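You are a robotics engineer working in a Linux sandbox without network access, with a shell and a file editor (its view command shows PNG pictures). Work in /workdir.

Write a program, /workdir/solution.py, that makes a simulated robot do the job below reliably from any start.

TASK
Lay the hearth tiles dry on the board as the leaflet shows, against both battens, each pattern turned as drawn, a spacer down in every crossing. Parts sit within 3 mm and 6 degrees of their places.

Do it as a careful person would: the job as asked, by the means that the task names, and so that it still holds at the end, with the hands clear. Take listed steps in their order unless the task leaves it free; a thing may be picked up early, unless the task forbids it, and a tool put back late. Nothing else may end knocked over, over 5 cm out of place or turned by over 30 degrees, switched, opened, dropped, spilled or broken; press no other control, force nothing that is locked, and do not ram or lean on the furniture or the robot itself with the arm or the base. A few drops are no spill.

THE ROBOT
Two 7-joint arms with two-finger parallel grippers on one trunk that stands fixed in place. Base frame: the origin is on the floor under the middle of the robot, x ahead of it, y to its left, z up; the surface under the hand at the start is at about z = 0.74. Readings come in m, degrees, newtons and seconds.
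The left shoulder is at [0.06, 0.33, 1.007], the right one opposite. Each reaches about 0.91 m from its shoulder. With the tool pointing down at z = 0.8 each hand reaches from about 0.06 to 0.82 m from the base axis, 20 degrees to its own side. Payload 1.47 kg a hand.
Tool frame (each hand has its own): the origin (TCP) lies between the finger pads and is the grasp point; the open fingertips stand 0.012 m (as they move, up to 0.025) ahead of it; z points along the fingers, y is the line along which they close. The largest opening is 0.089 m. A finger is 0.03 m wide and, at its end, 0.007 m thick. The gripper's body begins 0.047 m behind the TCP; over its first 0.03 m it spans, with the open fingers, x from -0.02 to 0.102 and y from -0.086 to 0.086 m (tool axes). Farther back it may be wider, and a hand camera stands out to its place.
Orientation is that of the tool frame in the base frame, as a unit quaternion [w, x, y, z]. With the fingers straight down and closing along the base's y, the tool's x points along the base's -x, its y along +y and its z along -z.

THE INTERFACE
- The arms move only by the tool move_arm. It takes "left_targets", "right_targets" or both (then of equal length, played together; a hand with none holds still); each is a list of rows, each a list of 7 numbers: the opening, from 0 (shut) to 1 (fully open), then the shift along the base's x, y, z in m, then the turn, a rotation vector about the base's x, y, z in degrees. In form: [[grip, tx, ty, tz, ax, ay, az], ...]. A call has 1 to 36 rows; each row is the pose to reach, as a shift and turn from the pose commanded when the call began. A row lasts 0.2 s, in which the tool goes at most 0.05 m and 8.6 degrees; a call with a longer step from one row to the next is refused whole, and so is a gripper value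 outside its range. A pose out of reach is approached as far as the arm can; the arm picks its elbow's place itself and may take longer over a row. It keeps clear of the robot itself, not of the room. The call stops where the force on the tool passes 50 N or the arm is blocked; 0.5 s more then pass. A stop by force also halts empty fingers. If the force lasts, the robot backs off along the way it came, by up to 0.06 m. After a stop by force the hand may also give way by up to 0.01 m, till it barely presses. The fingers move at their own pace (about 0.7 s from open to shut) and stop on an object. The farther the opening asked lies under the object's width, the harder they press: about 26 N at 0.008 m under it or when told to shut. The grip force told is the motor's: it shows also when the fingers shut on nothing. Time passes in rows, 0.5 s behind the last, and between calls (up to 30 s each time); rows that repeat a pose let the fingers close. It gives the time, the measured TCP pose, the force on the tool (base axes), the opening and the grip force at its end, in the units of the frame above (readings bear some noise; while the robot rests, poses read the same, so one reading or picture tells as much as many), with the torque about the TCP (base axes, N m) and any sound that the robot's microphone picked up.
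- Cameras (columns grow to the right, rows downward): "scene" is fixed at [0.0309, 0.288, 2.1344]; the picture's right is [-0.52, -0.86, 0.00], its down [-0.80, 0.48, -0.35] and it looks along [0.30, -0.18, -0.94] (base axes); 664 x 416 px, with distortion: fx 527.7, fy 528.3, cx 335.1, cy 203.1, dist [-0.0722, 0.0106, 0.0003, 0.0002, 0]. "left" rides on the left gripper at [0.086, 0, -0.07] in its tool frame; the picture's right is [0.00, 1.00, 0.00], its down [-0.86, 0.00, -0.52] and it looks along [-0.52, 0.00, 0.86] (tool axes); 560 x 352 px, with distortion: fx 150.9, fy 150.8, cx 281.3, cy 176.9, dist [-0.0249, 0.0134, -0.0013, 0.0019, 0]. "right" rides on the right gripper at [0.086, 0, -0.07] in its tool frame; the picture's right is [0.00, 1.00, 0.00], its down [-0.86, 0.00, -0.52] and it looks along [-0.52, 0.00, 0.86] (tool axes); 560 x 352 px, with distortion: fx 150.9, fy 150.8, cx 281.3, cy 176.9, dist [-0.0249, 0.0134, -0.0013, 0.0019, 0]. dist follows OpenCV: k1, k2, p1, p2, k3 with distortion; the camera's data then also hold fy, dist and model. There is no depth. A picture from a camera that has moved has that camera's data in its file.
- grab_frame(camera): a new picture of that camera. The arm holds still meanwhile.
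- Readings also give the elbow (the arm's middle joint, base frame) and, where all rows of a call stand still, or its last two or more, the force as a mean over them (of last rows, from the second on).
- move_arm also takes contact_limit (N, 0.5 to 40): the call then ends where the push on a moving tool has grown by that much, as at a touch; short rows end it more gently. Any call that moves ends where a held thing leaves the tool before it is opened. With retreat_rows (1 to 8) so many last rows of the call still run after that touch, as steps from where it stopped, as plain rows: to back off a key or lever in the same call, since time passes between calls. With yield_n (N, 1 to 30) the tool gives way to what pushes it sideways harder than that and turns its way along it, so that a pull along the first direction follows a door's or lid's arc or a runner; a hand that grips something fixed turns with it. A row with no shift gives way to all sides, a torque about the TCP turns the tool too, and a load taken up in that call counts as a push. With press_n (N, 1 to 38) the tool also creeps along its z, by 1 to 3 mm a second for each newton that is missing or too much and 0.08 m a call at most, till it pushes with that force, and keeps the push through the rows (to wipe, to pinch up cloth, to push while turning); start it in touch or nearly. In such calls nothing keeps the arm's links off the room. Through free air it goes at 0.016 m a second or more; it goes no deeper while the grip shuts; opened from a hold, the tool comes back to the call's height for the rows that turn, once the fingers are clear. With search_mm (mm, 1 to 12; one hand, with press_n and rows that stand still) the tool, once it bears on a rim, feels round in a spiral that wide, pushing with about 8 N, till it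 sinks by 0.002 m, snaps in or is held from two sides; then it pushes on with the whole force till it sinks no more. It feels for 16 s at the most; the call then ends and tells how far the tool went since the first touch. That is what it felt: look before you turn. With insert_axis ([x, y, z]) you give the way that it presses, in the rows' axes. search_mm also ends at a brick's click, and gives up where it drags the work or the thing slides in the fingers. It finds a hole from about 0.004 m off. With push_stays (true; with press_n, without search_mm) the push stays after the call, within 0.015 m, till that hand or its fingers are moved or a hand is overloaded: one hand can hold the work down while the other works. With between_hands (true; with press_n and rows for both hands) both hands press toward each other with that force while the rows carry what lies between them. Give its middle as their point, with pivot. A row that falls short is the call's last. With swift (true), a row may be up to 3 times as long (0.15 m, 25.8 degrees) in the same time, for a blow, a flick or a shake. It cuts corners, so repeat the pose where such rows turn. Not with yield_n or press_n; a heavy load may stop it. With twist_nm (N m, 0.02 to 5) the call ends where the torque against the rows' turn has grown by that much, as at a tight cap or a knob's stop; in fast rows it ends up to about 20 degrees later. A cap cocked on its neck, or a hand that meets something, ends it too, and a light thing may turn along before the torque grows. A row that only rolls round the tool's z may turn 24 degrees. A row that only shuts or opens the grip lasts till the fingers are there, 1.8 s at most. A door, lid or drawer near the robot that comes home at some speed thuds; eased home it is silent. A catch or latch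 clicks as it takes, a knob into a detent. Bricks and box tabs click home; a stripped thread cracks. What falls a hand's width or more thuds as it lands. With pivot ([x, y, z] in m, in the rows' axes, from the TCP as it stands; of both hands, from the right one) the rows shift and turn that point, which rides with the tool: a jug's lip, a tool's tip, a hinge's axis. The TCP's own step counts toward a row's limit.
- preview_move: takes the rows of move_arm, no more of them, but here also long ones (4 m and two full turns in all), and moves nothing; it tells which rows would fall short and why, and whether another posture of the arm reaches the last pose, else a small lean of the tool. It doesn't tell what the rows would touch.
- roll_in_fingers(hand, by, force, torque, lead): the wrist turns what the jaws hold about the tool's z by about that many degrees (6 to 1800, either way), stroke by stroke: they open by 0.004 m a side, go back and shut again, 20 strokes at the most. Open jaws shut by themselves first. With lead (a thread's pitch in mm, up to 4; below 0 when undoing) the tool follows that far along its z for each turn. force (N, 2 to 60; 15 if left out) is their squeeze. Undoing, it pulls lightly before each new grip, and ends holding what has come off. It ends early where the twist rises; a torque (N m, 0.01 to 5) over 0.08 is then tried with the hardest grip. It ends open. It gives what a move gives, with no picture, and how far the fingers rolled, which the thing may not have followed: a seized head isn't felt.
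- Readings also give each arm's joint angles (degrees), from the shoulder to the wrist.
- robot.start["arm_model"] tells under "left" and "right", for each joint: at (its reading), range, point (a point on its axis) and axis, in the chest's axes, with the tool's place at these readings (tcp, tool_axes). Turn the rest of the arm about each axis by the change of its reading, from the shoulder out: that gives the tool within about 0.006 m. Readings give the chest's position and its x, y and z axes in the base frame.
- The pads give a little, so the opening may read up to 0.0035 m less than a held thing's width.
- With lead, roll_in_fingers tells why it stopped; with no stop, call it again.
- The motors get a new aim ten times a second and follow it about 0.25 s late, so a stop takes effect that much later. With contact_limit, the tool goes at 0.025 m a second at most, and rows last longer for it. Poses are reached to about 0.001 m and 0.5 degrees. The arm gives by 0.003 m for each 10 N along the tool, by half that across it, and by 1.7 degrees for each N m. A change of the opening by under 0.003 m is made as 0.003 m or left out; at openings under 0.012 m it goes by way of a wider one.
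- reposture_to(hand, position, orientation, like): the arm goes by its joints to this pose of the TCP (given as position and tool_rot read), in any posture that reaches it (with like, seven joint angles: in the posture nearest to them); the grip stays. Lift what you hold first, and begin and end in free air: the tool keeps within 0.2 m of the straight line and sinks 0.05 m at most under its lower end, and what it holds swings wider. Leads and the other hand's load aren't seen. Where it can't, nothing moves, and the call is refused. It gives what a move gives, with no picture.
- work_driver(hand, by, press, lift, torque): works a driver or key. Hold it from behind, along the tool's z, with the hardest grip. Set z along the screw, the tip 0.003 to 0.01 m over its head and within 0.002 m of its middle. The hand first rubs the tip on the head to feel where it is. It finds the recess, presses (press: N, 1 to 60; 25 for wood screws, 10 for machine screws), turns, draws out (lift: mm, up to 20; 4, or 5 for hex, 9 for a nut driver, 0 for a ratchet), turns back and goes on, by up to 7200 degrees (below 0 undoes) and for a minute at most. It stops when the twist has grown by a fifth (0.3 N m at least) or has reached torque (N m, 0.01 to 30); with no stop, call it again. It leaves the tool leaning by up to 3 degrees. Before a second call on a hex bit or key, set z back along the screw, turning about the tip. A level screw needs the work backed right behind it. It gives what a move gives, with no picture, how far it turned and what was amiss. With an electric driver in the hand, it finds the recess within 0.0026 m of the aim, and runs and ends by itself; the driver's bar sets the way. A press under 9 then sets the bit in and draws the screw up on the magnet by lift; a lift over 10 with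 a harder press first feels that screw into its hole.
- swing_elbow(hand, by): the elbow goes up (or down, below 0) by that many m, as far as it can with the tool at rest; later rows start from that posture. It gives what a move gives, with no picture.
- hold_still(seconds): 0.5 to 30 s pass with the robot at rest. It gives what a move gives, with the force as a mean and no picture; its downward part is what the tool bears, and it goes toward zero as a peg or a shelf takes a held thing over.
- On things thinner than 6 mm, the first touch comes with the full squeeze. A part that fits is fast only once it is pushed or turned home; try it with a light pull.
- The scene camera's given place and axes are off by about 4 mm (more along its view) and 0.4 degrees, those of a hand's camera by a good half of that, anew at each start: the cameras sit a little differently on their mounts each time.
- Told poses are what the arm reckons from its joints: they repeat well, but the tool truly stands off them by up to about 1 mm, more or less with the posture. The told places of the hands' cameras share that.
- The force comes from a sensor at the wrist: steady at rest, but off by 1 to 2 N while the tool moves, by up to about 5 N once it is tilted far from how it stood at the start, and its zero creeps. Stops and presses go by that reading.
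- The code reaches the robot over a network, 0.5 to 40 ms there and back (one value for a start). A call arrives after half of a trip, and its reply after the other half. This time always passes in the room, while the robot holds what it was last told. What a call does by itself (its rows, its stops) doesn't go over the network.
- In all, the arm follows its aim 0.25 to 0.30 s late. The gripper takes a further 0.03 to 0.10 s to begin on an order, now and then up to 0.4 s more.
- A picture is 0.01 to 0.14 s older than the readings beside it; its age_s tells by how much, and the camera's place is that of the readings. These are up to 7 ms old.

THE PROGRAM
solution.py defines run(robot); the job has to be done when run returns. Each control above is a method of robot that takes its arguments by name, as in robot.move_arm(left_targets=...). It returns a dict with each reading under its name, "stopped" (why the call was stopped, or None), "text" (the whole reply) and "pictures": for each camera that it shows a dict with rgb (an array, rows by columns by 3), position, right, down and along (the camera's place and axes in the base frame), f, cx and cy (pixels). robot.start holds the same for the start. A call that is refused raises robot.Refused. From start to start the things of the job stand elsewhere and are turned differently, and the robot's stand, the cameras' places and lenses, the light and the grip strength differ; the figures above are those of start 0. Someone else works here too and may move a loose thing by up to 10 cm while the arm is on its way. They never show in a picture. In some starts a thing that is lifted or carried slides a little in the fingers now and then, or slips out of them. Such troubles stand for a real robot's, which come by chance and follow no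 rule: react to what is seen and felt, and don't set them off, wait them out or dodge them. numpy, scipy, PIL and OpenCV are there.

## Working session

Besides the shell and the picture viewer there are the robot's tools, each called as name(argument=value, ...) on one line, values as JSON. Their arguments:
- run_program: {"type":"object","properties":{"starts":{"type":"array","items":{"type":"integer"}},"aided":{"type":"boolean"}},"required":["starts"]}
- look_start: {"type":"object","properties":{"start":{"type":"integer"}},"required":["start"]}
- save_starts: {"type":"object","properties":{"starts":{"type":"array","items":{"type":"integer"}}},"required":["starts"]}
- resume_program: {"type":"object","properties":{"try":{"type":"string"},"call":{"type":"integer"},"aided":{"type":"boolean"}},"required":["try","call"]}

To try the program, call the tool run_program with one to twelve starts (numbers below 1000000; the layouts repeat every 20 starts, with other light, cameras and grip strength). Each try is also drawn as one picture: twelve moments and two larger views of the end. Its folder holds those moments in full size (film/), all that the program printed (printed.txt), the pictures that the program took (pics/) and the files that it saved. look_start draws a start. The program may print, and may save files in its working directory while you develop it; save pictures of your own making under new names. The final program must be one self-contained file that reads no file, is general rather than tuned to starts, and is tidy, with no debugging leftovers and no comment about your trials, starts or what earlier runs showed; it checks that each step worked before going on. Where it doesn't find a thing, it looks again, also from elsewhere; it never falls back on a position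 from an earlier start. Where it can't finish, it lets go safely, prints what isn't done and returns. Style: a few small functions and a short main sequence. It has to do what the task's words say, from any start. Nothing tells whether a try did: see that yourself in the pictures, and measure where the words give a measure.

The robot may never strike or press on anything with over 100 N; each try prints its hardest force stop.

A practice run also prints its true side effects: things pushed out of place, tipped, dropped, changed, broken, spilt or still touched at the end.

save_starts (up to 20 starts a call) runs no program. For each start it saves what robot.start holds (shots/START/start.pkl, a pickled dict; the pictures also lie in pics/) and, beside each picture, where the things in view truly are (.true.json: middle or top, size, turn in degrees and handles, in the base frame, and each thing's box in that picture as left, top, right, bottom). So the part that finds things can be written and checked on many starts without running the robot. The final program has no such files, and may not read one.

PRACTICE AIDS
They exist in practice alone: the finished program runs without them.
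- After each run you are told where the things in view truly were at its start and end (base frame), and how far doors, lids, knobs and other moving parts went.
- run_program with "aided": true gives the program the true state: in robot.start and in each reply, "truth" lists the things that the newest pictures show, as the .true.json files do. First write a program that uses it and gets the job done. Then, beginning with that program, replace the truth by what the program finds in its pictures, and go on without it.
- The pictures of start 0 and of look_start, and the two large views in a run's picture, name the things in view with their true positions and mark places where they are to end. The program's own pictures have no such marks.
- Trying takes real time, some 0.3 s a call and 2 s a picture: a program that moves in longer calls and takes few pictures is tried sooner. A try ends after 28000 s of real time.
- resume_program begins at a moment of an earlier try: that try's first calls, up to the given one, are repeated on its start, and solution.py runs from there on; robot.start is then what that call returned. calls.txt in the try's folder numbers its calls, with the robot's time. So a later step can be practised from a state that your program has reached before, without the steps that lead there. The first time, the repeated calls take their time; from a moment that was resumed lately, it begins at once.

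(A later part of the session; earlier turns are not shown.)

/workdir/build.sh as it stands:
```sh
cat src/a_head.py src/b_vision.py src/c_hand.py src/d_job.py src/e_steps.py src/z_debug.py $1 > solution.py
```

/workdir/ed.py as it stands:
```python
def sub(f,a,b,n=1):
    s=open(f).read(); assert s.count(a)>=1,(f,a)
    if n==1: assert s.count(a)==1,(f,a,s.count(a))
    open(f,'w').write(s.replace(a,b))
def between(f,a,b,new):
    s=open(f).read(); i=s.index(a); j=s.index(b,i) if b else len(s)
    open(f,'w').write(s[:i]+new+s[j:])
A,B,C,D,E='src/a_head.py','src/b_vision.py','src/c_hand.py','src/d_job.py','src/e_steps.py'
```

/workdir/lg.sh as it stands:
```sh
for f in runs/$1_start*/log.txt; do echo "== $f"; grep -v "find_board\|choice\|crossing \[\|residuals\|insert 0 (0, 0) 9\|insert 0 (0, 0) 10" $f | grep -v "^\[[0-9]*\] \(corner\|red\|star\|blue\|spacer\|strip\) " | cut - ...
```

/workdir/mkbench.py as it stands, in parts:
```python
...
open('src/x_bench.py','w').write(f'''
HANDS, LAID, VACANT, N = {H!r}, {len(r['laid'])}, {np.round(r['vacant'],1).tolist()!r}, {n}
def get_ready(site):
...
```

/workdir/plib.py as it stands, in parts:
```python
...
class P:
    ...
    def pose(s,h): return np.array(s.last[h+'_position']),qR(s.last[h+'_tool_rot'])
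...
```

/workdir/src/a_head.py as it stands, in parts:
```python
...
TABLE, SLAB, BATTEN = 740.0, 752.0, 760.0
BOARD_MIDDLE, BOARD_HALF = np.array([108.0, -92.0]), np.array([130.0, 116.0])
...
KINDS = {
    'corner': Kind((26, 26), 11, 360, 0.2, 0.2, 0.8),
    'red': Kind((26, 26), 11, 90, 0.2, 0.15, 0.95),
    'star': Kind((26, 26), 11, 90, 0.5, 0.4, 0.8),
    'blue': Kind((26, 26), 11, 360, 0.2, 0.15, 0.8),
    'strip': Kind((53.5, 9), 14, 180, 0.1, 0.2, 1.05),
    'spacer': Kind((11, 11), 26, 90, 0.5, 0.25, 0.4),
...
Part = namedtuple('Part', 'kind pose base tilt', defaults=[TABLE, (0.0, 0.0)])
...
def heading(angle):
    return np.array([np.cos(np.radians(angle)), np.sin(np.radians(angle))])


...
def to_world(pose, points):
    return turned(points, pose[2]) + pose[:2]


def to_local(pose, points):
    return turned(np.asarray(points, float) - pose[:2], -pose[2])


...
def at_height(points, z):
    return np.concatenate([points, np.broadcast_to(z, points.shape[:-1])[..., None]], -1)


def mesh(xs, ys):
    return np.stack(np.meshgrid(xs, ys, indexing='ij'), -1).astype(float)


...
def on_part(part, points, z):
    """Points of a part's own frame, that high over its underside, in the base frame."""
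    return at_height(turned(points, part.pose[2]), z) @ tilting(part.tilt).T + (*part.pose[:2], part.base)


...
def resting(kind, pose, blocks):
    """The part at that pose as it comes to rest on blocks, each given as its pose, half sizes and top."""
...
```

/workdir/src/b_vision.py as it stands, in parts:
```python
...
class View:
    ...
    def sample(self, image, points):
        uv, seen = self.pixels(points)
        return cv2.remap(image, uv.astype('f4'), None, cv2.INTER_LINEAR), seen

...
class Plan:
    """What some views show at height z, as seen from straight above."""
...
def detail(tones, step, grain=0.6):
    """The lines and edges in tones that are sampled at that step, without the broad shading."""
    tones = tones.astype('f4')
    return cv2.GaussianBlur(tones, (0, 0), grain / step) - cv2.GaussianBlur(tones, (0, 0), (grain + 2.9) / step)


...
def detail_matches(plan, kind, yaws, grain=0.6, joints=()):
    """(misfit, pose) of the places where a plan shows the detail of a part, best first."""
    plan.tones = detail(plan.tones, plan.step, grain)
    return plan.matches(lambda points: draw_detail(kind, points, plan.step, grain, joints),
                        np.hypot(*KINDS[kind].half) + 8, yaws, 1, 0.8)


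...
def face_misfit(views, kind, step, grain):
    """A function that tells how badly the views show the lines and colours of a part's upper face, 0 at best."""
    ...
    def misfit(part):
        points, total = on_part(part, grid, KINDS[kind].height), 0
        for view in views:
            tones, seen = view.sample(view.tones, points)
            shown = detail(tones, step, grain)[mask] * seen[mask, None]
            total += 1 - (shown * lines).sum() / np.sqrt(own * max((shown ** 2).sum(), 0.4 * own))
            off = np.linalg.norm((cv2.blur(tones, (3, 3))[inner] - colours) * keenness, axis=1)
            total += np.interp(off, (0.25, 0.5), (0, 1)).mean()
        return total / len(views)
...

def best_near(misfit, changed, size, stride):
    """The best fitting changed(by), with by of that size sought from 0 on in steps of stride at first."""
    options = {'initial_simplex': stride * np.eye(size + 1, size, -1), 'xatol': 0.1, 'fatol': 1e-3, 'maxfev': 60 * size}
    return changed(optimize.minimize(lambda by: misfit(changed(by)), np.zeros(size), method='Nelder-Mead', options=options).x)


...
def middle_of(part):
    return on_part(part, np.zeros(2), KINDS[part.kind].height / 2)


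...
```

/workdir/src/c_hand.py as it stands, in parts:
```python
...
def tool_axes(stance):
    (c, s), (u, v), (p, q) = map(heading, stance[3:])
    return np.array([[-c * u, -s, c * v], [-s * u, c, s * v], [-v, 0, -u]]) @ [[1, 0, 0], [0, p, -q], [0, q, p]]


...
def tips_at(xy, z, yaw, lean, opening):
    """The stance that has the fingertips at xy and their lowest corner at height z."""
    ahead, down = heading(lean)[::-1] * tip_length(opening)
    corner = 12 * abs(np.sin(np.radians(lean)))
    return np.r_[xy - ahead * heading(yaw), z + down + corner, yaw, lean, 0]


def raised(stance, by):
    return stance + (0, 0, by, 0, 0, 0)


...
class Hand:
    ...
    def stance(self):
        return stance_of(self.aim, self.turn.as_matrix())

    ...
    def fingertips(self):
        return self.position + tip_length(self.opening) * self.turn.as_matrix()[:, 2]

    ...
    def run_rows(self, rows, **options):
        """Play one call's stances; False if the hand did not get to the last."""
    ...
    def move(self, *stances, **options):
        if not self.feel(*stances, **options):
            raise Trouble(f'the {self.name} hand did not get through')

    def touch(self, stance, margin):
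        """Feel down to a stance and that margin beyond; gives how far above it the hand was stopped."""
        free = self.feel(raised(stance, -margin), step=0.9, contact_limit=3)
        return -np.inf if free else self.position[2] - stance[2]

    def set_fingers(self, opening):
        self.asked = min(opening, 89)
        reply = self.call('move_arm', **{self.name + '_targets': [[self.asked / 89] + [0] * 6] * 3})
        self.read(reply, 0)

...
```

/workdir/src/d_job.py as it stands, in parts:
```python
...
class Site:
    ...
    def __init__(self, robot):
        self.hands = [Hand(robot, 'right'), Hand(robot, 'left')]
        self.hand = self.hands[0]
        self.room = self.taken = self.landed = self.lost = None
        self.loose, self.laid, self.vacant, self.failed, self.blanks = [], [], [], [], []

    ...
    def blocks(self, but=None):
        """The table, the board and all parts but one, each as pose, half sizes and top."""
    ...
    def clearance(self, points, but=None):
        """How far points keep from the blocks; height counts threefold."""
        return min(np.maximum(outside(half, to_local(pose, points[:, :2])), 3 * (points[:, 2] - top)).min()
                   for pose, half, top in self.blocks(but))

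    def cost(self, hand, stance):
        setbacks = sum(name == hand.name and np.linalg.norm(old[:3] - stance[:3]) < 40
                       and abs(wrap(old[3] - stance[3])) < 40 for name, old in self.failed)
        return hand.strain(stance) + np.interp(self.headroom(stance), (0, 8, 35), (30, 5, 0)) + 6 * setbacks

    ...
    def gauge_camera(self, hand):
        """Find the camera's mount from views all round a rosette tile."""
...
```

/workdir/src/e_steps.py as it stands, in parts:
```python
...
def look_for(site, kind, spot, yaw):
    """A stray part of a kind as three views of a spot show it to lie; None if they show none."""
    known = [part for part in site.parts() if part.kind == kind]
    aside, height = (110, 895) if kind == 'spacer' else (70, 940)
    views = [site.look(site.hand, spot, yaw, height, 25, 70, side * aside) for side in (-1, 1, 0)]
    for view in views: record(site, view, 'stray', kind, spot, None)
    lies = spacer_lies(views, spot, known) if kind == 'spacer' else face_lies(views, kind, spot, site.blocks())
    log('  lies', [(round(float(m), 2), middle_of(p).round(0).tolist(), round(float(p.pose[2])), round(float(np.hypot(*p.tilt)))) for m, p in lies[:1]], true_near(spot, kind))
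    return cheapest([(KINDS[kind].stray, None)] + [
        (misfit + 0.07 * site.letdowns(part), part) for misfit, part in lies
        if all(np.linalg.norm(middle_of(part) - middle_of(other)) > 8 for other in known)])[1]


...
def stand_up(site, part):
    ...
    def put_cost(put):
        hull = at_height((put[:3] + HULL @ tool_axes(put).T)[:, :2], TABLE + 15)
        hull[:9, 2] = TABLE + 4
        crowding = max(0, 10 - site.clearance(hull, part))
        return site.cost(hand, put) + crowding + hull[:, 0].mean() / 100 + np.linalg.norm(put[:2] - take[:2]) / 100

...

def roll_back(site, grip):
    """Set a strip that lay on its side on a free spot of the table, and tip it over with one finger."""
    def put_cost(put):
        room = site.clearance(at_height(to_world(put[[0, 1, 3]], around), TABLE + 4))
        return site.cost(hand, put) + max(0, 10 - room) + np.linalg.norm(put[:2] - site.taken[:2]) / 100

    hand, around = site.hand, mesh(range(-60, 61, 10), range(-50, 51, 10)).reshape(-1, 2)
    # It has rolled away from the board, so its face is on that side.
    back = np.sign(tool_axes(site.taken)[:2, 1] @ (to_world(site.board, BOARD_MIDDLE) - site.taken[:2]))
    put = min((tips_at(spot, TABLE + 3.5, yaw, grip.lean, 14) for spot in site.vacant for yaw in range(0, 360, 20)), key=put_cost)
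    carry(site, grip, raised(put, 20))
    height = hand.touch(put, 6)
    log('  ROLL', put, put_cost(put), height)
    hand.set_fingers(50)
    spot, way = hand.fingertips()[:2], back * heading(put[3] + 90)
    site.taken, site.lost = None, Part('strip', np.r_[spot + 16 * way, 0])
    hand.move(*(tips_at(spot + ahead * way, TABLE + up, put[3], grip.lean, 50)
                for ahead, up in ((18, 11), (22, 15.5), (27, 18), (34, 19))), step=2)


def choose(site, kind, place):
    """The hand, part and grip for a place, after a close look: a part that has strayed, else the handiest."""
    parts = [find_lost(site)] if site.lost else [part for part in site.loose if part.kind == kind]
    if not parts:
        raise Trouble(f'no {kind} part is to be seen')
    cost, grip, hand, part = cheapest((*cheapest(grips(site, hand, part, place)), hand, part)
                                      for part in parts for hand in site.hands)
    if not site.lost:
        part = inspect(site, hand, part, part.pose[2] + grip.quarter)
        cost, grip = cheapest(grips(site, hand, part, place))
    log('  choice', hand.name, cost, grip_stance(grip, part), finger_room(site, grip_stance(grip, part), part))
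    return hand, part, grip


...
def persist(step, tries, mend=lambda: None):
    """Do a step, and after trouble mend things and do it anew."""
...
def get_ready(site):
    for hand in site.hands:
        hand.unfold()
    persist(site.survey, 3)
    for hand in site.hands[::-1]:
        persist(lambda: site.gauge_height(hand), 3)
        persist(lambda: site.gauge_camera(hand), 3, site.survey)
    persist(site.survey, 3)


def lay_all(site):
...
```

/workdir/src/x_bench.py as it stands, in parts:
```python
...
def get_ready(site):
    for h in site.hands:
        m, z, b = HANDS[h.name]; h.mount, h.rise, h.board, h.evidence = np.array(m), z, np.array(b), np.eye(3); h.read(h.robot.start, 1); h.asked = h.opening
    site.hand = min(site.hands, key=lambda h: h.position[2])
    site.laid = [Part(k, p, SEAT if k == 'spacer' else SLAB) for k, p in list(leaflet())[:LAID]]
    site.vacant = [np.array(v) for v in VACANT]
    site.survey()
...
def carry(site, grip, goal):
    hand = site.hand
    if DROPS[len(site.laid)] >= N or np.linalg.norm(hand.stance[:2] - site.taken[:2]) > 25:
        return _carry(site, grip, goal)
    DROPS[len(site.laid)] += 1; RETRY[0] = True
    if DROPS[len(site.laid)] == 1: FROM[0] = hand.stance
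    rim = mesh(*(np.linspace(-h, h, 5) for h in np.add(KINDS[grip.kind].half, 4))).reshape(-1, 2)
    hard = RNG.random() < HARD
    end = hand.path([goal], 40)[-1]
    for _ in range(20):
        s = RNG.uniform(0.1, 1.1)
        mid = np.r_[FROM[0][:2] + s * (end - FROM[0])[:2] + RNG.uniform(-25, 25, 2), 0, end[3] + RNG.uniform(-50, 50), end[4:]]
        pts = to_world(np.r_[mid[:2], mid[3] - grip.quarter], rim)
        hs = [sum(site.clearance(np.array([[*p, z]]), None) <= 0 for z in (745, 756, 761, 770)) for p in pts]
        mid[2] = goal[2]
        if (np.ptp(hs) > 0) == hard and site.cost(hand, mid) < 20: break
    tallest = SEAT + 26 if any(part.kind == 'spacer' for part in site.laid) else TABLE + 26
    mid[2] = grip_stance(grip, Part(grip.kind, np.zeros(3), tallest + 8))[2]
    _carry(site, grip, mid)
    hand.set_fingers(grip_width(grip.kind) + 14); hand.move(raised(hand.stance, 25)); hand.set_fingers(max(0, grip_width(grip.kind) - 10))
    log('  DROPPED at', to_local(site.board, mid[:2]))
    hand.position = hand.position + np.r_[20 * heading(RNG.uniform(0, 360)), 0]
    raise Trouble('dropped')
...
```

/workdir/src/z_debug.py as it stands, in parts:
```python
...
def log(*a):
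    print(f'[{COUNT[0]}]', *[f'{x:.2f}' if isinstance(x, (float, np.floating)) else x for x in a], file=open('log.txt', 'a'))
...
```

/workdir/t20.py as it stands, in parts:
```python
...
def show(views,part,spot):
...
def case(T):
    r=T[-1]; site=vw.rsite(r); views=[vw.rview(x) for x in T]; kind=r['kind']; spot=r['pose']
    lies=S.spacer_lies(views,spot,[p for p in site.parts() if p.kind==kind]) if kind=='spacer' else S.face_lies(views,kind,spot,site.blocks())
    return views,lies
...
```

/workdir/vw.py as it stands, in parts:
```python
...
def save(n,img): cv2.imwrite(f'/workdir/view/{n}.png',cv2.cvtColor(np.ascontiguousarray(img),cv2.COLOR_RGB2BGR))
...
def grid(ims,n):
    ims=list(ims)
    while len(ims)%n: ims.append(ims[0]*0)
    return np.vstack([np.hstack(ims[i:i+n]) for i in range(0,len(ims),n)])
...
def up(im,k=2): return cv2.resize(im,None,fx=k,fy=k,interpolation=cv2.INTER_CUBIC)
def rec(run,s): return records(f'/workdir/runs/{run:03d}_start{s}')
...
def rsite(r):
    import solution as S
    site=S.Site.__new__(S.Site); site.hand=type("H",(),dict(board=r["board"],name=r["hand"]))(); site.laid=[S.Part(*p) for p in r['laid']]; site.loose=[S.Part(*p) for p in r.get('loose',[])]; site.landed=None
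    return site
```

resume_program(try="030_start10", call=124)

```text
start 10: the program ran to its end; ended at 271 s after 30 calls; force stops 0; side effects: hearth tile8 is still touched; hearth liner1 is still touched; picture: runs/031_start10/film.png
truly, at the start (base frame, m): tile layout board middle [0.463, -0.055, 0.75], turned 5.0 degrees; black and red corner tile middle [0.46, 0.215, 0.745], turned -88.0 degrees; plain red tile middle [0.314, 0.175, 0.745], turned -13.0 degrees; plain red tile middle [0.276, -0.293, 0.745], turned -122.0 degrees; black and red corner tile middle [0.373, -0.257, 0.745], turned 20.0 degrees; beige star tile middle [0.623, -0.33, 0.745], turned 81.0 degrees; blue half rosette tile middle [0.585, 0.157, 0.745], turned -97.0 degrees; blue half rosette tile middle [0.478, -0.228, 0.745], turned 0.0 degrees; beige star tile middle [0.356, 0.266, 0.745], turned -88.0 degrees; black and red corner tile middle [0.48, 0.131, 0.745], turned -15.0 degrees; plain red tile middle [0.607, 0.265, 0.745], turned 108.0 degrees; plain red tile middle [0.455, -0.374, 0.745], turned 3.0 degrees; black and red corner tile middle [0.577, -0.233, 0.745], turned -2.0 degrees; green tile spacer middle [0.396, 0.167, 0.753], turned 173.0 degrees; green tile spacer middle [0.269, 0.056, 0.753], turned -179.0 degrees; green tile spacer middle [0.277, 0.007, 0.753], turned 94.0 degrees
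truly, at the end (base frame, m): tile layout board middle [0.463, -0.055, 0.75], turned 5.0 degrees; black and red corner tile middle [0.46, 0.215, 0.745], turned -88.0 degrees; plain red tile middle [0.314, 0.175, 0.745], turned -13.0 degrees; plain red tile middle [0.276, -0.293, 0.745], turned -122.0 degrees; black and red corner tile middle [0.373, -0.257, 0.745], turned 20.0 degrees; beige star tile middle [0.623, -0.33, 0.745], turned 81.0 degrees; blue half rosette tile middle [0.585, 0.157, 0.745], turned -97.0 degrees; blue half rosette tile middle [0.502, -0.277, 0.745], turned 1.0 degrees; beige star tile middle [0.356, 0.266, 0.745], turned -88.0 degrees; black and red corner tile middle [0.392, -0.001, 0.777], turned 5.0 degrees; plain red tile middle [0.607, 0.265, 0.745], turned 108.0 degrees; plain red tile middle [0.455, -0.374, 0.745], turned 3.0 degrees; black and red corner tile middle [0.577, -0.233, 0.745], turned -2.0 degrees; green tile spacer middle [0.396, 0.167, 0.753], turned 173.0 degrees; green tile spacer middle [0.269, 0.056, 0.753], turned -179.0 degrees; green tile spacer middle [0.277, 0.007, 0.753], turned 94.0 degrees
level 14 18.1 [ 71.5  102.63]
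```

```bash
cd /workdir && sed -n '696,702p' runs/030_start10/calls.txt
```

```text
696 1354.4 s move_arm
697 1359.5 s move_arm
698 1362.2 s move_arm
699 1367.8 s move_arm
700 1369.3 s move_arm
701 1374.9 s move_arm
702 1375.8 s move_arm
```

resume_program(try="030_start10", call=699)

```text
start 10: the program ran to its end; ended at 1440 s after 57 calls; force stops 0; side effects: hearth liner1 is still touched; picture: runs/032_start10/film.png
truly, at the start (base frame, m): tile layout board middle [0.463, -0.055, 0.75], turned 5.0 degrees; black and red corner tile middle [0.46, 0.215, 0.745], turned -88.0 degrees; plain red tile middle [0.314, 0.175, 0.745], turned -13.0 degrees; plain red tile middle [0.276, -0.293, 0.745], turned -122.0 degrees; black and red corner tile middle [0.373, -0.257, 0.745], turned 20.0 degrees; beige star tile middle [0.623, -0.33, 0.745], turned 81.0 degrees; blue half rosette tile middle [0.585, 0.157, 0.745], turned -97.0 degrees; blue half rosette tile middle [0.478, -0.228, 0.745], turned 0.0 degrees; beige star tile middle [0.356, 0.266, 0.745], turned -88.0 degrees; black and red corner tile middle [0.48, 0.131, 0.745], turned -15.0 degrees; plain red tile middle [0.607, 0.265, 0.745], turned 108.0 degrees; plain red tile middle [0.455, -0.374, 0.745], turned 3.0 degrees; black and red corner tile middle [0.577, -0.233, 0.745], turned -2.0 degrees; green tile spacer middle [0.396, 0.167, 0.753], turned 173.0 degrees; green tile spacer middle [0.269, 0.056, 0.753], turned -179.0 degrees; green tile spacer middle [0.277, 0.007, 0.753], turned 94.0 degrees
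truly, at the end (base frame, m): tile layout board middle [0.463, -0.055, 0.75], turned 5.0 degrees; black and red corner tile middle [0.542, 0.017, 0.758], turned -85.0 degrees; plain red tile middle [0.432, 0.008, 0.758], turned 5.0 degrees; black and red corner tile middle [0.385, -0.106, 0.758], turned 94.0 degrees; beige star tile middle [0.381, -0.051, 0.758], turned 94.0 degrees; blue half rosette tile middle [0.436, -0.046, 0.758], turned 4.0 degrees; beige star tile middle [0.547, -0.037, 0.758], turned -85.0 degrees; black and red corner tile middle [0.376, 0.004, 0.758], turned 5.0 degrees; plain red tile middle [0.487, 0.013, 0.758], turned 95.0 degrees; plain red tile middle [0.44, -0.103, 0.758], turned 5.0 degrees; black and red corner tile middle [0.551, -0.093, 0.758], turned -176.0 degrees; green tile spacer middle [0.407, -0.021, 0.768], turned 94.0 degrees; green tile spacer middle [0.517, -0.012, 0.768], turned -85.0 degrees; green tile spacer middle [0.411, -0.077, 0.768], turned -86.0 degrees; black border strip middle [0.271, 0.306, 0.747], turned 52.0 degrees; black border strip middle [0.419, -0.373, 0.747], turned 38.0 degrees
level 14 14.1 [ 11.39 -12.89]
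arc low 14.1 [  9.58 -12.28]
flick 18.1 [ 14.67 -18.4 ]
```

```bash
cd /workdir && cat > t24.py <<'E'
import vw, numpy as np, cv2, sys
R=[r for r in vw.rec(int(sys.argv[1]),10) if r['label']=='tip']
ims=[]
for r in R:
    im=vw.up(np.clip(r['picture']['rgb'][120:230,215:350]*1.9,0,255).astype('u1'),2).copy(); cv2.putText(im,r['kind'],(3,14),0,.5,(255,255,0)); ims.append(im)
vw.save('x',vw.grid(ims,6))
E
python t24.py 32
```

```text
(no output)
```

View /workdir/view/x.png

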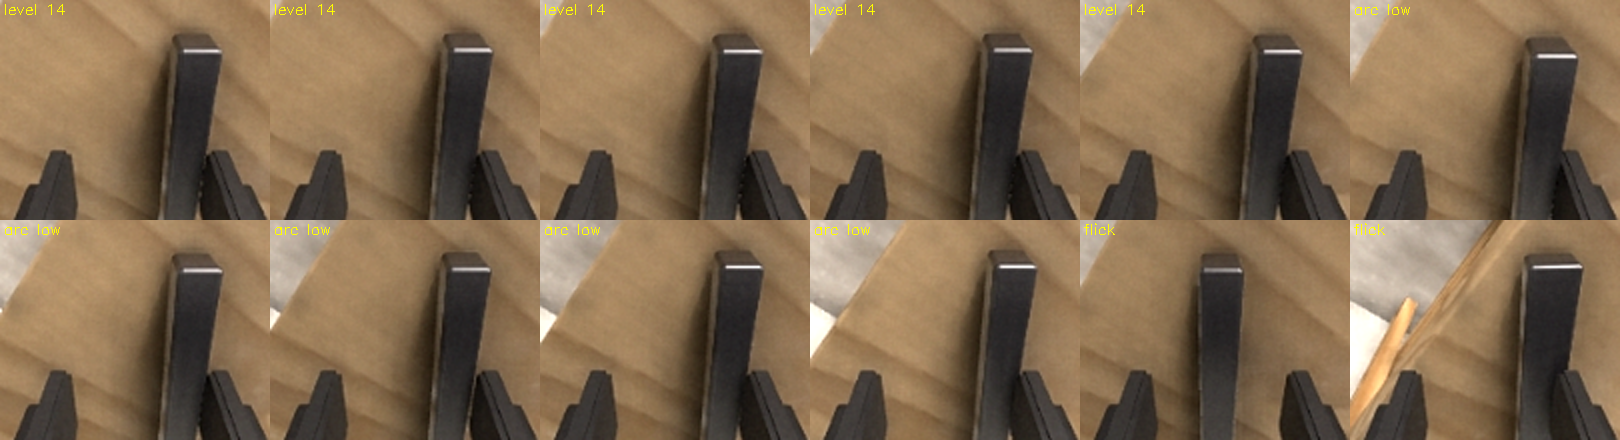

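```bash
cd /workdir && python - <<'X'
from ed import *
between('src/x_bench.py',"    V = [","        site.lost = Part('strip'",'''    for name, up in ((12, 14), (20, 14), (28, 14), (36, 14), (48, 14)):
        spot = hand.fingertips()[:2]; yaw = hand.stance[3]
        hand.set_fingers(60)
        at = lambda ahead: tips_at(spot + ahead * heading(yaw + 90), TABLE + up, yaw, 0, 60)
        hand.move(at(-18))
        hand.run_rows([at(a) for a in np.arange(50, -17, -name)[::-1]])
''')
X
sh build.sh src/x_bench.py
```

```text
(no output)
```

resume_program(try="030_start10", call=699)

```text
start 10: the program ran to its end; ended at 1408 s after 26 calls; force stops 0; side effects: hearth liner1 is still touched; picture: runs/033_start10/film.png
truly, at the start (base frame, m): tile layout board middle [0.463, -0.055, 0.75], turned 5.0 degrees; black and red corner tile middle [0.46, 0.215, 0.745], turned -88.0 degrees; plain red tile middle [0.314, 0.175, 0.745], turned -13.0 degrees; plain red tile middle [0.276, -0.293, 0.745], turned -122.0 degrees; black and red corner tile middle [0.373, -0.257, 0.745], turned 20.0 degrees; beige star tile middle [0.623, -0.33, 0.745], turned 81.0 degrees; blue half rosette tile middle [0.585, 0.157, 0.745], turned -97.0 degrees; blue half rosette tile middle [0.478, -0.228, 0.745], turned 0.0 degrees; beige star tile middle [0.356, 0.266, 0.745], turned -88.0 degrees; black and red corner tile middle [0.48, 0.131, 0.745], turned -15.0 degrees; plain red tile middle [0.607, 0.265, 0.745], turned 108.0 degrees; plain red tile middle [0.455, -0.374, 0.745], turned 3.0 degrees; black and red corner tile middle [0.577, -0.233, 0.745], turned -2.0 degrees; green tile spacer middle [0.396, 0.167, 0.753], turned 173.0 degrees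; green tile spacer middle [0.269, 0.056, 0.753], turned -179.0 degrees; green tile spacer middle [0.277, 0.007, 0.753], turned 94.0 degrees
truly, at the end (base frame, m): tile layout board middle [0.463, -0.055, 0.75], turned 5.0 degrees; black and red corner tile middle [0.542, 0.017, 0.758], turned -85.0 degrees; beige star tile middle [0.381, -0.051, 0.758], turned 94.0 degrees; beige star tile middle [0.547, -0.037, 0.758], turned -85.0 degrees; black and red corner tile middle [0.376, 0.004, 0.758], turned 5.0 degrees; plain red tile middle [0.487, 0.013, 0.758], turned 95.0 degrees; black and red corner tile middle [0.551, -0.093, 0.758], turned -176.0 degrees; green tile spacer middle [0.517, -0.012, 0.768], turned -85.0 degrees; black border strip middle [0.271, 0.306, 0.747], turned 52.0 degrees; black border strip middle [0.358, -0.297, 0.747], turned 40.0 degrees; blue patch cord middle [0.285, 0.451, 0.743]; green patch cord middle [0.38, 0.451, 0.743]; blue plug middle [0.309, 0.573, 0.746], turned 0.0 degrees; green plug middle [0.356, 0.573, 0.746], turned 0.0 degrees; blue plug middle [0.261, 0.573, 0.746], turned 0.0 degrees; green plug middle [0.404, 0.573, 0.746], turned 0.0 degrees
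12 14.1 [-15.61  20.54]
20 18.1 [-10.65  11.34]
```

```bash
cd /workdir && python - <<'X'
from ed import *
between(E,"def roll_back","def choose",'''def roll_back(site, grip):
    """Set a strip that lay on its side on a free spot of the table, and tip it over with one finger."""
    def put_cost(put):
        room = site.clearance(at_height(to_world(put[[0, 1, 3]], sweep), TABLE + 4))
        return site.cost(hand, put) + 5 * max(0, 5 - room) - back * heading(put[3] + 90) @ (middle - put[:2]) / 100

    hand, middle = site.hand, to_world(site.board, BOARD_MIDDLE)
    # It has rolled away from the board, so it is tipped back toward it.
    back = np.sign(tool_axes(site.taken)[:2, 1] @ (middle - site.taken[:2]))
    sweep = mesh(range(-60, 61, 10), back * np.arange(-60, 91, 10)).reshape(-1, 2)
    put = min((tips_at(spot, TABLE + 3.5, yaw, grip.lean, 14) for spot in site.spots for yaw in range(0, 360, 20)), key=put_cost)
    carry(site, grip, raised(put, 20))
    height = hand.touch(put, 6)
    log('  ROLL', put, put_cost(put), height)
    hand.set_fingers(60)
    spot, way = hand.fingertips()[:2], back * heading(put[3] + 90)
    site.taken, site.lost = None, Part('strip', np.r_[spot + 20 * way, 0])
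    hand.move(*(tips_at(spot + ahead * way, TABLE + 14, put[3], grip.lean, 60) for ahead in (-18, 50)), step=35)


''')
sub(E,"site.vacant","site.spots")
sub(E,"crowding = max(0, 10 - site.clearance(hull, part))","crowding = 2 * max(0, 10 - site.clearance(hull, part))")
sub(D,"self.vacant","self.spots")
sub(E,"""site.gauge_camera(hand), 3, site.survey)
    persist(site.survey, 3)
""","""site.gauge_camera(hand), 3, site.survey)
    persist(site.survey, 3)
    site.spots = [part.pose[:2] for part in site.loose]
""")
sub('src/z_debug.py',"site.vacant","site.spots")
sub('mkbench.py',"site.vacant","site.spots")
X
python mkbench.py 27 10 575 8 "COUNT_PARTS=2; HARD=0.9"; sh build.sh src/x_bench.py; python -c "import solution"
```

```text
(no output)
```

resume_program(try="027_start10", call=575)

```text
start 10: the program ran to its end; ended at 1826 s after 351 calls; force stops 0; side effects: none; picture: runs/034_start10/film.png
truly, at the start (base frame, m): tile layout board middle [0.463, -0.055, 0.75], turned 5.0 degrees; black and red corner tile middle [0.46, 0.215, 0.745], turned -88.0 degrees; plain red tile middle [0.314, 0.175, 0.745], turned -13.0 degrees; plain red tile middle [0.276, -0.293, 0.745], turned -122.0 degrees; black and red corner tile middle [0.373, -0.257, 0.745], turned 20.0 degrees; beige star tile middle [0.623, -0.33, 0.745], turned 81.0 degrees; blue half rosette tile middle [0.585, 0.157, 0.745], turned -97.0 degrees; blue half rosette tile middle [0.478, -0.228, 0.745], turned 0.0 degrees; beige star tile middle [0.356, 0.266, 0.745], turned -88.0 degrees; black and red corner tile middle [0.48, 0.131, 0.745], turned -15.0 degrees; plain red tile middle [0.607, 0.265, 0.745], turned 108.0 degrees; plain red tile middle [0.455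, -0.374, 0.745], turned 3.0 degrees; black and red corner tile middle [0.577, -0.233, 0.745], turned -2.0 degrees; green tile spacer middle [0.396, 0.167, 0.753], turned 173.0 degrees; green tile spacer middle [0.269, 0.056, 0.753], turned -179.0 degrees; green tile spacer middle [0.277, 0.007, 0.753], turned 94.0 degrees
truly, at the end (base frame, m): tile layout board middle [0.463, -0.055, 0.75], turned 5.0 degrees; black and red corner tile middle [0.542, 0.017, 0.758], turned -85.0 degrees; plain red tile middle [0.432, 0.008, 0.758], turned 5.0 degrees; plain red tile middle [0.496, -0.097, 0.758], turned -85.0 degrees; black and red corner tile middle [0.385, -0.105, 0.758], turned 95.0 degrees; beige star tile middle [0.381, -0.051, 0.758], turned 94.0 degrees; blue half rosette tile middle [0.492, -0.042, 0.758], turned -175.0 degrees; blue half rosette tile middle [0.436, -0.046, 0.758], turned 4.0 degrees; beige star tile middle [0.547, -0.037, 0.758], turned -85.0 degrees; black and red corner tile middle [0.376, 0.004, 0.758], turned 5.0 degrees; plain red tile middle [0.487, 0.013, 0.758], turned 95.0 degrees; plain red tile middle [0.44, -0.101, 0.758], turned 5.0 degrees; black and red corner tile middle [0.551, -0.092, 0.758], turned -175.0 degrees; green tile spacer middle [0.462, -0.017, 0.768], turned -175.0 degrees; green tile spacer middle [0.522, -0.067, 0.768], turned -175.0 degrees; green tile spacer middle [0.406, -0.021, 0.768], turned 95.0 degrees
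```

```bash
cd /workdir && sh lg.sh 034 110 | tail -n +3 | grep -v "TROUBLE dropped" | head -70
```

```text
[27]   DROPPED at [  42.47 -202.84]
[33]   lies [(0.7, [410.0, -171.0, 760.0], 147, 15)] []
[41]   DROPPED at [  39.4 -177.4]
[47]   lies [(0.88, [407.0, -151.0, 763.0], 10, 5)] []
[55]   DROPPED at [  57.53 -171.04]
[61]   lies [(0.68, [431.0, -151.0, 764.0], 51, 14)] []
[69]   DROPPED at [  67.94 -201.88]
[75]   lies [(0.73, [436.0, -158.0, 759.0], 164, 0)] []
[82]   DROPPED at [  88.73 -174.38]
[88]   lies [(0.79, [453.0, -158.0, 759.0], 25, 0)] []
[95]   DROPPED at [  34.02 -211.91]
[101]   lies [(0.76, [388.0, -205.0, 747.0], 177, 0)] []
[107]   lies [(0.78, [388.0, -206.0, 747.0], 178, 0)] []
[114]   DROPPED at [  50.11 -343.85]
[120]   lies [(0.97, [423.0, -312.0, 747.0], 46, 0)] []
[127]   DROPPED at [  30.67 -374.02]
[133]   lies [(0.73, [408.0, -334.0, 747.0], 163, 0)] []
[138]   ROLL [ 454.6  -372.8   768.89  180.      0.      0.  ] -3.19 0.11
[147]   lies [(0.49, [456.0, -354.0, 747.0], 0, 0)] []
[171]   LAID [-1.64 -1.29] 0.56 1.00 
[181]   DROPPED at [ 38.79 153.98]
[187]   lies [(0.41, [377.0, 184.0, 747.0], 7, 0)] []
[194]   DROPPED at [35.53 54.96]
[200]   lies [(0.7, [380.0, 87.0, 747.0], 17, 0)] []
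[208]   DROPPED at [ 148.21 -136.07]
[214]   lies [(0.79, [517.0, -113.0, 770.0], 109, 0)] []
[221]   DROPPED at [66.03 25.82]
[227]   lies [(0.43, [425.0, 110.0, 747.0], 170, 0)] []
[233]   lies [(0.37, [425.0, 110.0, 747.0], 170, 0)] []
[240]   DROPPED at [ -0.43 182.32]
[246]   lies [(0.59, [332.0, 214.0, 747.0], 147, 0)] []
[254]   DROPPED at [102.57 -19.94]
[260]   lies [(1.01, [449.0, 25.0, 770.0], 23, 0)] []
[268]   DROPPED at [105.31 -61.45]
[274]   lies [(1.0, [448.0, -29.0, 784.0], 161, 30)] []
[282]   DROPPED at [ 144.82 -218.86]
[288]   lies [(0.83, [536.0, -217.0, 747.0], 38, 0)] []
[294]   lies [(0.79, [537.0, -217.0, 747.0], 40, 0)] []
[299]   ROLL [ 621.9  -329.6   768.89   40.      0.      0.  ] -3.13 -0.19
[308]   lies [(0.77, [604.0, -310.0, 747.0], 39, 0)] []
[313]   ROLL [ 621.9  -329.6   768.89   40.      0.      0.  ] -3.13 0.01
[322]   lies [(0.64, [603.0, -307.0, 747.0], 39, 0)] []
[327]   board right [ 1.94 -0.41 -0.05] 0.94 49
[337]   push right 0 180 12 from 7.85 -0.04 1.00 
[345]   LAID [ 0.45 -0.91] 0.22 1.00 
```

```bash
cd /workdir && sed -i 's/0.1, 0.2, 1.05),/0.1, 0.2, 1.15),/' src/a_head.py; python - <<'E'
import vw, numpy as np
R=vw.rec(27,8); print([r['call'] for r in R if 415<r['call']<430])
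E
sed -i "s/{np.round(r\['vacant'\],1).tolist()!r}/{np.round([p[1][:2] for p in [q for q in vw.rec(run,start) if q['label']=='inspect'][0]['loose']],1).tolist()!r}/" mkbench.py
python mkbench.py 27 8 422 7 "COUNT_PARTS=3; HARD=0.9"; sed -i 's/s = RNG.uniform(0.1, 1.1)/s = RNG.uniform(0.3, 1.4)/; s/RNG.uniform(-25, 25, 2)/RNG.uniform(-45, 45, 2)/' src/x_bench.py; sh build.sh src/x_bench.py; python -c "import solution"
```

```text
[416, 422, 426]
```

resume_program(try="027_start8", call=422, aided=true)

```text
start 8: the program ran to its end; ended at 1834 s after 554 calls; force stops 0; side effects: none; picture: runs/035_start8/film.png
truly, at the start (base frame, m): tile layout board middle [0.615, 0.09, 0.75], turned -90.0 degrees; black and red corner tile middle [0.587, 0.434, 0.745], turned -157.0 degrees; plain red tile middle [0.502, 0.267, 0.745], turned 174.0 degrees; plain red tile middle [0.505, -0.197, 0.745], turned 11.0 degrees; black and red corner tile middle [0.497, -0.096, 0.745], turned -5.0 degrees; beige star tile middle [0.687, -0.207, 0.745], turned -25.0 degrees; blue half rosette tile middle [0.726, 0.298, 0.745], turned -105.0 degrees; blue half rosette tile middle [0.596, -0.086, 0.745], turned -167.0 degrees; beige star tile middle [0.445, 0.446, 0.745], turned 163.0 degrees; black and red corner tile middle [0.606, 0.298, 0.745], turned -61.0 degrees; plain red tile middle [0.764, 0.46, 0.745], turned 76.0 degrees; plain red tile middle [0.584, -0.176, 0.745], turned -4.0 degrees; black and red corner tile middle [0.697, -0.094, 0.745], turned -7.0 degrees; green tile spacer middle [0.402, 0.271, 0.753], turned -67.0 degrees; green tile spacer middle [0.47, 0.129, 0.753], turned -81.0 degrees; green tile spacer middle [0.446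, 0.228, 0.753], turned 87.0 degrees
truly, at the end (base frame, m): tile layout board middle [0.615, 0.09, 0.75], turned -90.0 degrees; black and red corner tile middle [0.57, 0.172, 0.758], turned 0.0 degrees; plain red tile middle [0.681, 0.117, 0.758], turned 180.0 degrees; plain red tile middle [0.571, 0.117, 0.758], turned 90.0 degrees; black and red corner tile middle [0.681, 0.007, 0.758], turned -180.0 degrees; beige star tile middle [0.626, 0.006, 0.758], turned 0.0 degrees; blue half rosette tile middle [0.626, 0.117, 0.758], turned -90.0 degrees; blue half rosette tile middle [0.625, 0.063, 0.758], turned 90.0 degrees; beige star tile middle [0.625, 0.172, 0.758], turned 90.0 degrees; black and red corner tile middle [0.681, 0.172, 0.758], turned -90.0 degrees; plain red tile middle [0.57, 0.062, 0.758], turned -89.0 degrees; plain red tile middle [0.681, 0.063, 0.758], turned 0.0 degrees; black and red corner tile middle [0.571, 0.006, 0.758], turned 90.0 degrees; green tile spacer middle [0.402, 0.271, 0.753], turned -67.0 degrees; green tile spacer middle [0.653, 0.145, 0.768], turned -90.0 degrees; green tile spacer middle [0.446, 0.228, 0.753], turned 87.0 degrees
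```

```bash
cd /workdir && sh lg.sh 035 130 | tail -n +3 | grep -v "TROUBLE dropped\|DROPPED" | sed 's/\.0\b//g' | head -70
```

```text
[19] survey [706.08 198.97 269.98] {'corner': 1, 'red': 2, 'star': 0, 'blue': 0, 'strip': 2, 'spacer': 3}
[34]   lies [(0.4, [555, -16, 758], 70, 0)] [([554, -15, 758], -19, 0)]
[48]   lies [(0.58, [485, -71, 746], 34, 0)] [([486, -72, 745], 35, 0)]
[61]   lies [(0.51, [559, 35, 758], 62, 0)] [([559, 34, 758], 62, 0)]
[74]   lies [(0.42, [561, 100, 758], 18, 0)] [([561, 99, 758], 108, 0)]
[87]   lies [(0.5, [575, 156, 768], 6, 0)] [([575, 154, 769], 96, 0)]
[100]   lies [(0.43, [502, 48, 758], 48, 0)] [([502, 47, 758], 48, 0)]
[114]   lies [(0.45, [512, 7, 758], 17, 0)] [([512, 6, 758], 107, 0)]
[137]   LAID [ 0.2 -0.4] 0.00 0.42 true [ 0.3 -0.6]
[152]   lies [(0.56, [558, 69, 764], 52, 11)] [([570, 117, 758], 90, 0), ([558, 69, 765], -38, 11)]
[166]   lies [(0.51, [526, 18, 758], 13, 0)] [([526, 17, 758], -77, 0)]
[170] STOP stopped in row 12 (left hand): the held thing left the tool; the commanded pose is now the measured one
[170] TROUBLE the left hand did not get through
[177]   lies [(0.9, [567, 113, 768], -2, 0)] [([495, 20, 757], -111, 21)]
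[183]   lies [(0.91, [572, 119, 768], -3, 0)] [([570, 117, 758], 90, 0)]
[186]   grip 42.50
[187] TROUBLE the red part is not in the grip
[194]   lies [(0.9, [572, 117, 768], 1, 0)] [([570, 117, 758], 90, 0)]
[200]   lies [(0.82, [571, 120, 768], -1, 0)] [([570, 117, 758], 90, 0)]
[203]   grip 42.50
[204] TROUBLE the red part is not in the grip
[211]   lies [(0.91, [573, 118, 768], 1, 0)] [([570, 117, 758], 90, 0)]
[217]   lies [(0.82, [571, 120, 768], -1, 0)] [([570, 117, 758], 90, 0)]
[223]   lies [(0.99, [681, 66, 768], 68, 0)] [([681, 117, 758], 180, 0)]
[229]   lies [(0.82, [573, 124, 768], -1, 0)] []
[235]   lies [(0.94, [566, 122, 768], -2, 0)] []
[241]   lies [(0.84, [568, 118, 768], 0, 0)] [([495, 20, 757], -111, 21)]
[247]   lies [(0.9, [572, 112, 768], 0, 0)] []
[247] TROUBLE the red part is not to be seen where it was
[264] survey [705.96 198.46 270.01] {'corner': 1, 'red': 0, 'star': 0, 'blue': 0, 'strip': 2, 'spacer': 3}
[264] TROUBLE no red part is to be seen
[274]   UNFOLD right [138.2, 40.6, -161.4, 146, 12.6, 73.7, -151]
[283] survey [705.78 199.33 270.06] {'corner': 1, 'red': 0, 'star': 0, 'blue': 0, 'strip': 2, 'spacer': 3}
[283] TROUBLE no red part is to be seen
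[300] survey [706.51 200.11 269.98] {'corner': 1, 'red': 1, 'star': 0, 'blue': 0, 'strip': 2, 'spacer': 3}
[308]   DRAG left red [-34.64  20.  ] [-0.19 -0.14]
[315]   lies [(0.48, [483, 29, 754], 68, 14)] [([483, 27, 754], -111, 15)]
[329]   lies [(0.8, [597, 235, 759], -1, 28)] [([597, 235, 758], -90, 30)]
[344]   lies [(0.47, [525, 62, 758], 59, 0)] [([525, 60, 758], -121, 0)]
[357]   lies [(0.69, [568, 131, 768], 13, 0)] [([571, 117, 758], 90, 0), ([568, 129, 769], -78, 0)]
[371]   lies [(0.65, [580, 144, 768], 66, 0)] [([570, 117, 758], 90, 0), ([580, 143, 769], -114, 0)]
[379]   down -0.40 51.90
[395]   push left 1 0 0 from 15.20 0.00 0.30 STOPPED
[397]   LAID [-0.39 11.6 ] 0.00 0.36 true [ 0.7 12.4]
[402]   DRAG left red [11.6  0.4] [-0.05 -0.27]
[404]   LAID [0.01 0.4 ] 0.00 0.41 true [0.6 0.4]
[406]   UNFOLD left [138.1, 40.9, -161.2, 146.3, 12.9, 73.3, -151.3]
[423]   lies [(0.23, [519, 9, 758], 136, 0)] [([518, 9, 758], 136, 0)]
[436]   lies [(0.25, [605, 10, 768], 132, 0)] [([605, 10, 769], 132, 0)]
[451]   lies [(0.26, [591, -67, 752], 55, 10)] [([591, -67, 753], 55, 12)]
[469]   lies [(0.4, [477, 42, 753], 53, 12)] [([477, 43, 753], 54, 13)]
[485]   lies [(0.25, [591, -69, 752], 40, 10)] [([591, -70, 753], 39, 11)]
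[486]   UNFOLD left [-119.7, 74.3, 131.9, 141.5, -46.8, 100.9, -88]
[504]   lies [(0.19, [521, -62, 752], 107, 12)] [([521, -62, 753], 107, 14)]
[521]   lies [(0.21, [579, -57, 753], 110, 13)] [([578, -57, 754], 111, 15)]
[527]   board right [ 1.65  0.   -0.13] 0.76 22
[533]   board right [ 2.58  3.12 -0.21] 1.00 26
[547]   LAID [-0.39 -1.  ] 0.00 0.24 true [-0.2 -0.8]
```

```bash
cd /workdir && sh build.sh && cat > t25.py <<'E'
import vw, numpy as np, cv2, solution as S, t20
R=[r for r in vw.rec(35,8) if r['label']=='stray']
ims=[]
for call in (177,241,329):
    k=[i for i,r in enumerate(R) if r['call']==call][0]; T=R[k-2:k+1]; r=T[-1]
    views,lies=t20.case(T); site=vw.rsite(r)
    print(call,r['pose'],[(round(float(m),2),S.middle_of(p).round().tolist(),round(p.pose[2]),round(float(np.hypot(*p.tilt)))) for m,p in lies])
    tr=np.array([495,20,-111.]) if call<300 else np.array([597,235,-90.])
    fine=S.face_misfit(views,'red',.8,.6); coarse=S.face_misfit(views,'red',1.5,1.5)
    c=[S.resting('red',tr+(dx,dy,dw),site.blocks()) for dx in range(-6,7,1) for dy in range(-6,7,2) for dw in (-3,0,3)]
    p=min(c,key=fine); print('  best near truth',fine(p),coarse(p),S.middle_of(p),p.pose,p.tilt, S.to_local(r['board'],p.pose[:2]))
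    ims+=t20.show(views,p,p.pose[:2])
    for base in (740,752,763):
        plan=S.Plan(views[-1:],r['pose']-140,r['pose']+140,base+11,1.5)
        print('  ',[(round(float(m),2),q.round().tolist(),round(float(coarse(S.resting('red',q,site.blocks()))),2)) for m,q in S.detail_matches(plan,'red',np.arange(0,90,5),1.5) if np.linalg.norm(q[:2]-tr[:2])<20])
vw.save('x',vw.grid(ims,6))
E
python t25.py
```

```text
177 [499.74  18.48] [(0.92, [526.0, 18.0, 758.0], 103, 0), (0.92, [526.0, 18.0, 758.0], 102, 0), (0.96, [569.0, 113.0, 768.0], -1, 0), (0.96, [569.0, 113.0, 768.0], -1, 0), (1.78, [574.0, 54.0, 758.0], 0, 0)]
  best near truth 1.4858477811638844 1.4657078039645717 [501.   20.  757.5] [ 501.   20. -114.] [ 0. -0.] [ 178.58 -205.26]
   [(0.74, [492.0, 19.0, 65.0], 1.7)]
   [(0.76, [496.0, 21.0, 65.0], 1.54)]
   []
241 [506.69  72.87] [(0.81, [569.0, 119.0, 768.0], 0, 0), (0.81, [569.0, 120.0, 768.0], 0, 0), (0.81, [569.0, 120.0, 768.0], 0, 0), (0.81, [569.0, 119.0, 768.0], 0, 0), (0.81, [569.0, 120.0, 768.0], 0, 0)]
  best near truth 1.498200658780956 1.4750290585504213 [497.2   26.   757.09] [ 499.   26. -114.] [ -0.01 -19.1 ] [ 172.58 -207.26]
   [(0.77, [491.0, 14.0, 65.0], 1.64)]
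   [(0.76, [494.0, 21.0, 65.0], 1.54)]
   []
329 [583.81 218.25] [(1.6, [598.0, 235.0, 759.0], 88, 28), (1.6, [598.0, 235.0, 759.0], 88, 28)]
  best near truth 1.5986024056079886 1.555100785212986 [598.14 235.59 758.74] [598. 233. -93.] [-28.06   1.47] [ -32.84 -108.53]
   [(0.69, [595.0, 236.0, 85.0], 1.6)]
   [(0.72, [597.0, 234.0, 80.0], 1.57)]
   [(0.78, [601.0, 239.0, 80.0], 1.68)]
```

View /workdir/view/x.png

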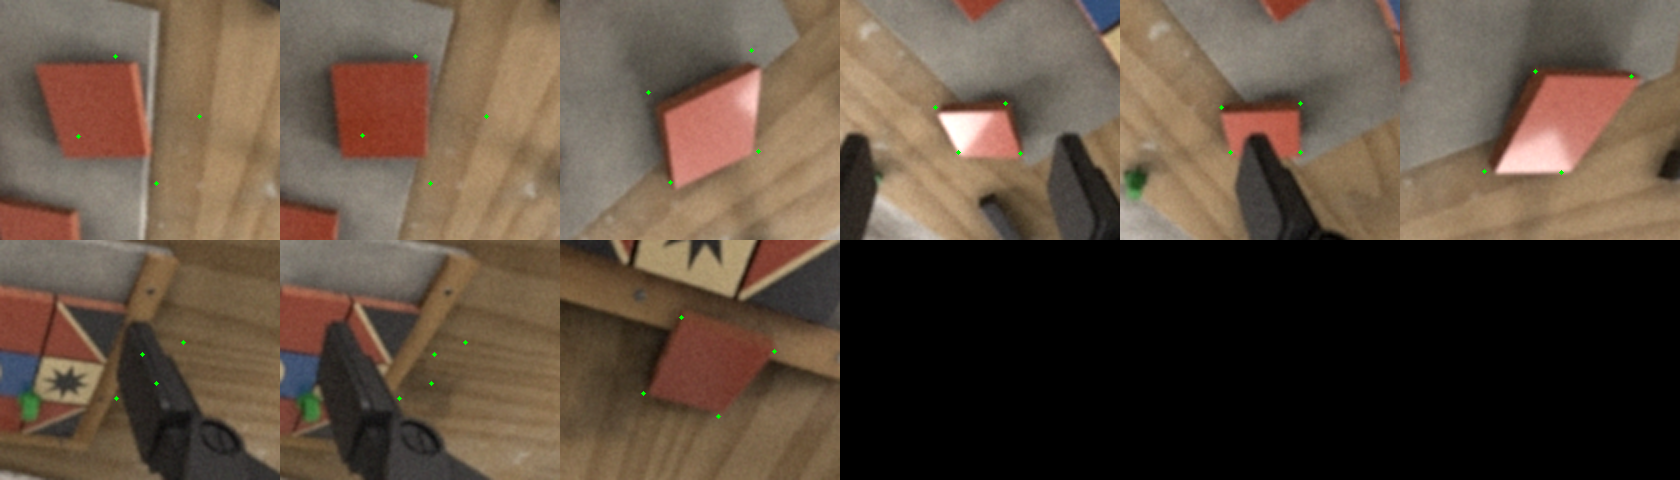

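```bash
cd /workdir && python - <<'X'
from ed import *
between(B,"        points, total = on_part(part, grid","def best_near",'''        points, likeness, discord = on_part(part, grid, KINDS[kind].height), [], []
        for view in views:
            tones, seen = view.sample(view.tones, points)
            shown = detail(tones, step, grain)[mask] * seen[mask, None]
            likeness.append((shown * lines).sum() / np.sqrt(own * max((shown ** 2).sum(), 0.4 * own)))
            off = np.linalg.norm((cv2.blur(tones, (3, 3))[inner] - colours) * keenness, axis=1)
            discord.append(np.interp(off, (0.25, 0.5), (0, 1)).mean())
        return 1 - np.mean(likeness) + np.mean(sorted(discord)[:1 if kind == 'red' else 2])  # some views have glare
    return misfit


''')
sub(E,"if all(np.linalg.norm(middle_of(part) - middle_of(other)) > 8 for other in known)])[1]","if all(np.linalg.norm((middle_of(part) - middle_of(other))[:2]) > 12 for other in known)])[1]")
X
sh build.sh; sed -i 's/T=R\[k-2:k+1\]/T=R[k:k+3]/; s/(177,241,329)/(177,223,241,329)/' t25.py; python t25.py
```

```text
177 [499.74  18.48] [(0.63, [496.0, 20.0, 757.0], 67, 18), (0.63, [496.0, 20.0, 757.0], 67, 18), (0.63, [496.0, 21.0, 757.0], 67, 18), (0.87, [567.0, 113.0, 768.0], -2, 0), (1.63, [574.0, 59.0, 758.0], 0, 0)]
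  best near truth 0.6509581804275513 0.549156904220581 [495.29  22.   756.43] [ 497.   22. -114.] [ -0.01 -18.1 ] [ 176.58 -209.26]
   [(0.55, [495.0, 22.0, 70.0], 0.51)]
   [(0.52, [495.0, 21.0, 70.0], 0.52), (0.79, [483.0, 25.0, 70.0], 1.04)]
   [(0.64, [495.0, 21.0, 65.0], 0.53), (0.8, [510.0, 13.0, 65.0], 1.17)]
223 [651.41 119.9 ] [(0.86, [574.0, 118.0, 768.0], 0, 0), (0.86, [574.0, 118.0, 768.0], 0, 0), (0.97, [681.0, 66.0, 768.0], 70, 0), (0.98, [683.0, 67.0, 768.0], 74, 0), (0.98, [684.0, 121.0, 768.0], 79, 0)]
  best near truth 1.6472341265043944 1.6571932506840752 [500.   24.  757.5] [ 500.   24. -114.] [ 0. -0.] [ 174.58 -206.26]
   []
   []
   []
241 [506.69  72.87] [(0.79, [496.0, 20.0, 757.0], 67, 18), (0.82, [568.0, 116.0, 768.0], 0, 0), (0.82, [568.0, 116.0, 768.0], 0, 0), (0.82, [568.0, 116.0, 768.0], 0, 0), (0.82, [568.0, 116.0, 768.0], 0, 0)]
  best near truth 0.8066536688588244 0.6518459057545968 [495.29  20.   756.43] [ 497.   20. -114.] [ -0.01 -18.1 ] [ 178.58 -209.26]
   [(0.59, [493.0, 18.0, 65.0], 1.03)]
   [(0.58, [494.0, 21.0, 65.0], 0.78), (0.79, [488.0, 6.0, 65.0], 1.25)]
   [(0.68, [496.0, 24.0, 65.0], 0.79)]
329 [583.81 218.25] [(0.79, [597.0, 235.0, 759.0], -1, 28), (0.79, [597.0, 235.0, 759.0], -1, 28), (0.79, [597.0, 235.0, 759.0], -1, 28)]
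  best near truth 0.8059995610247828 0.6758944002178165 [597.   235.48 758.07] [597. 233. -90.] [-26.8  -0. ] [ -32.84 -109.53]
   [(0.69, [597.0, 236.0, 0.0], 0.76)]
   [(0.68, [598.0, 230.0, 5.0], 0.66), (0.78, [597.0, 243.0, 0.0], 1.02)]
   [(0.68, [597.0, 227.0, 5.0], 0.74), (0.77, [595.0, 239.0, 5.0], 0.96)]
```

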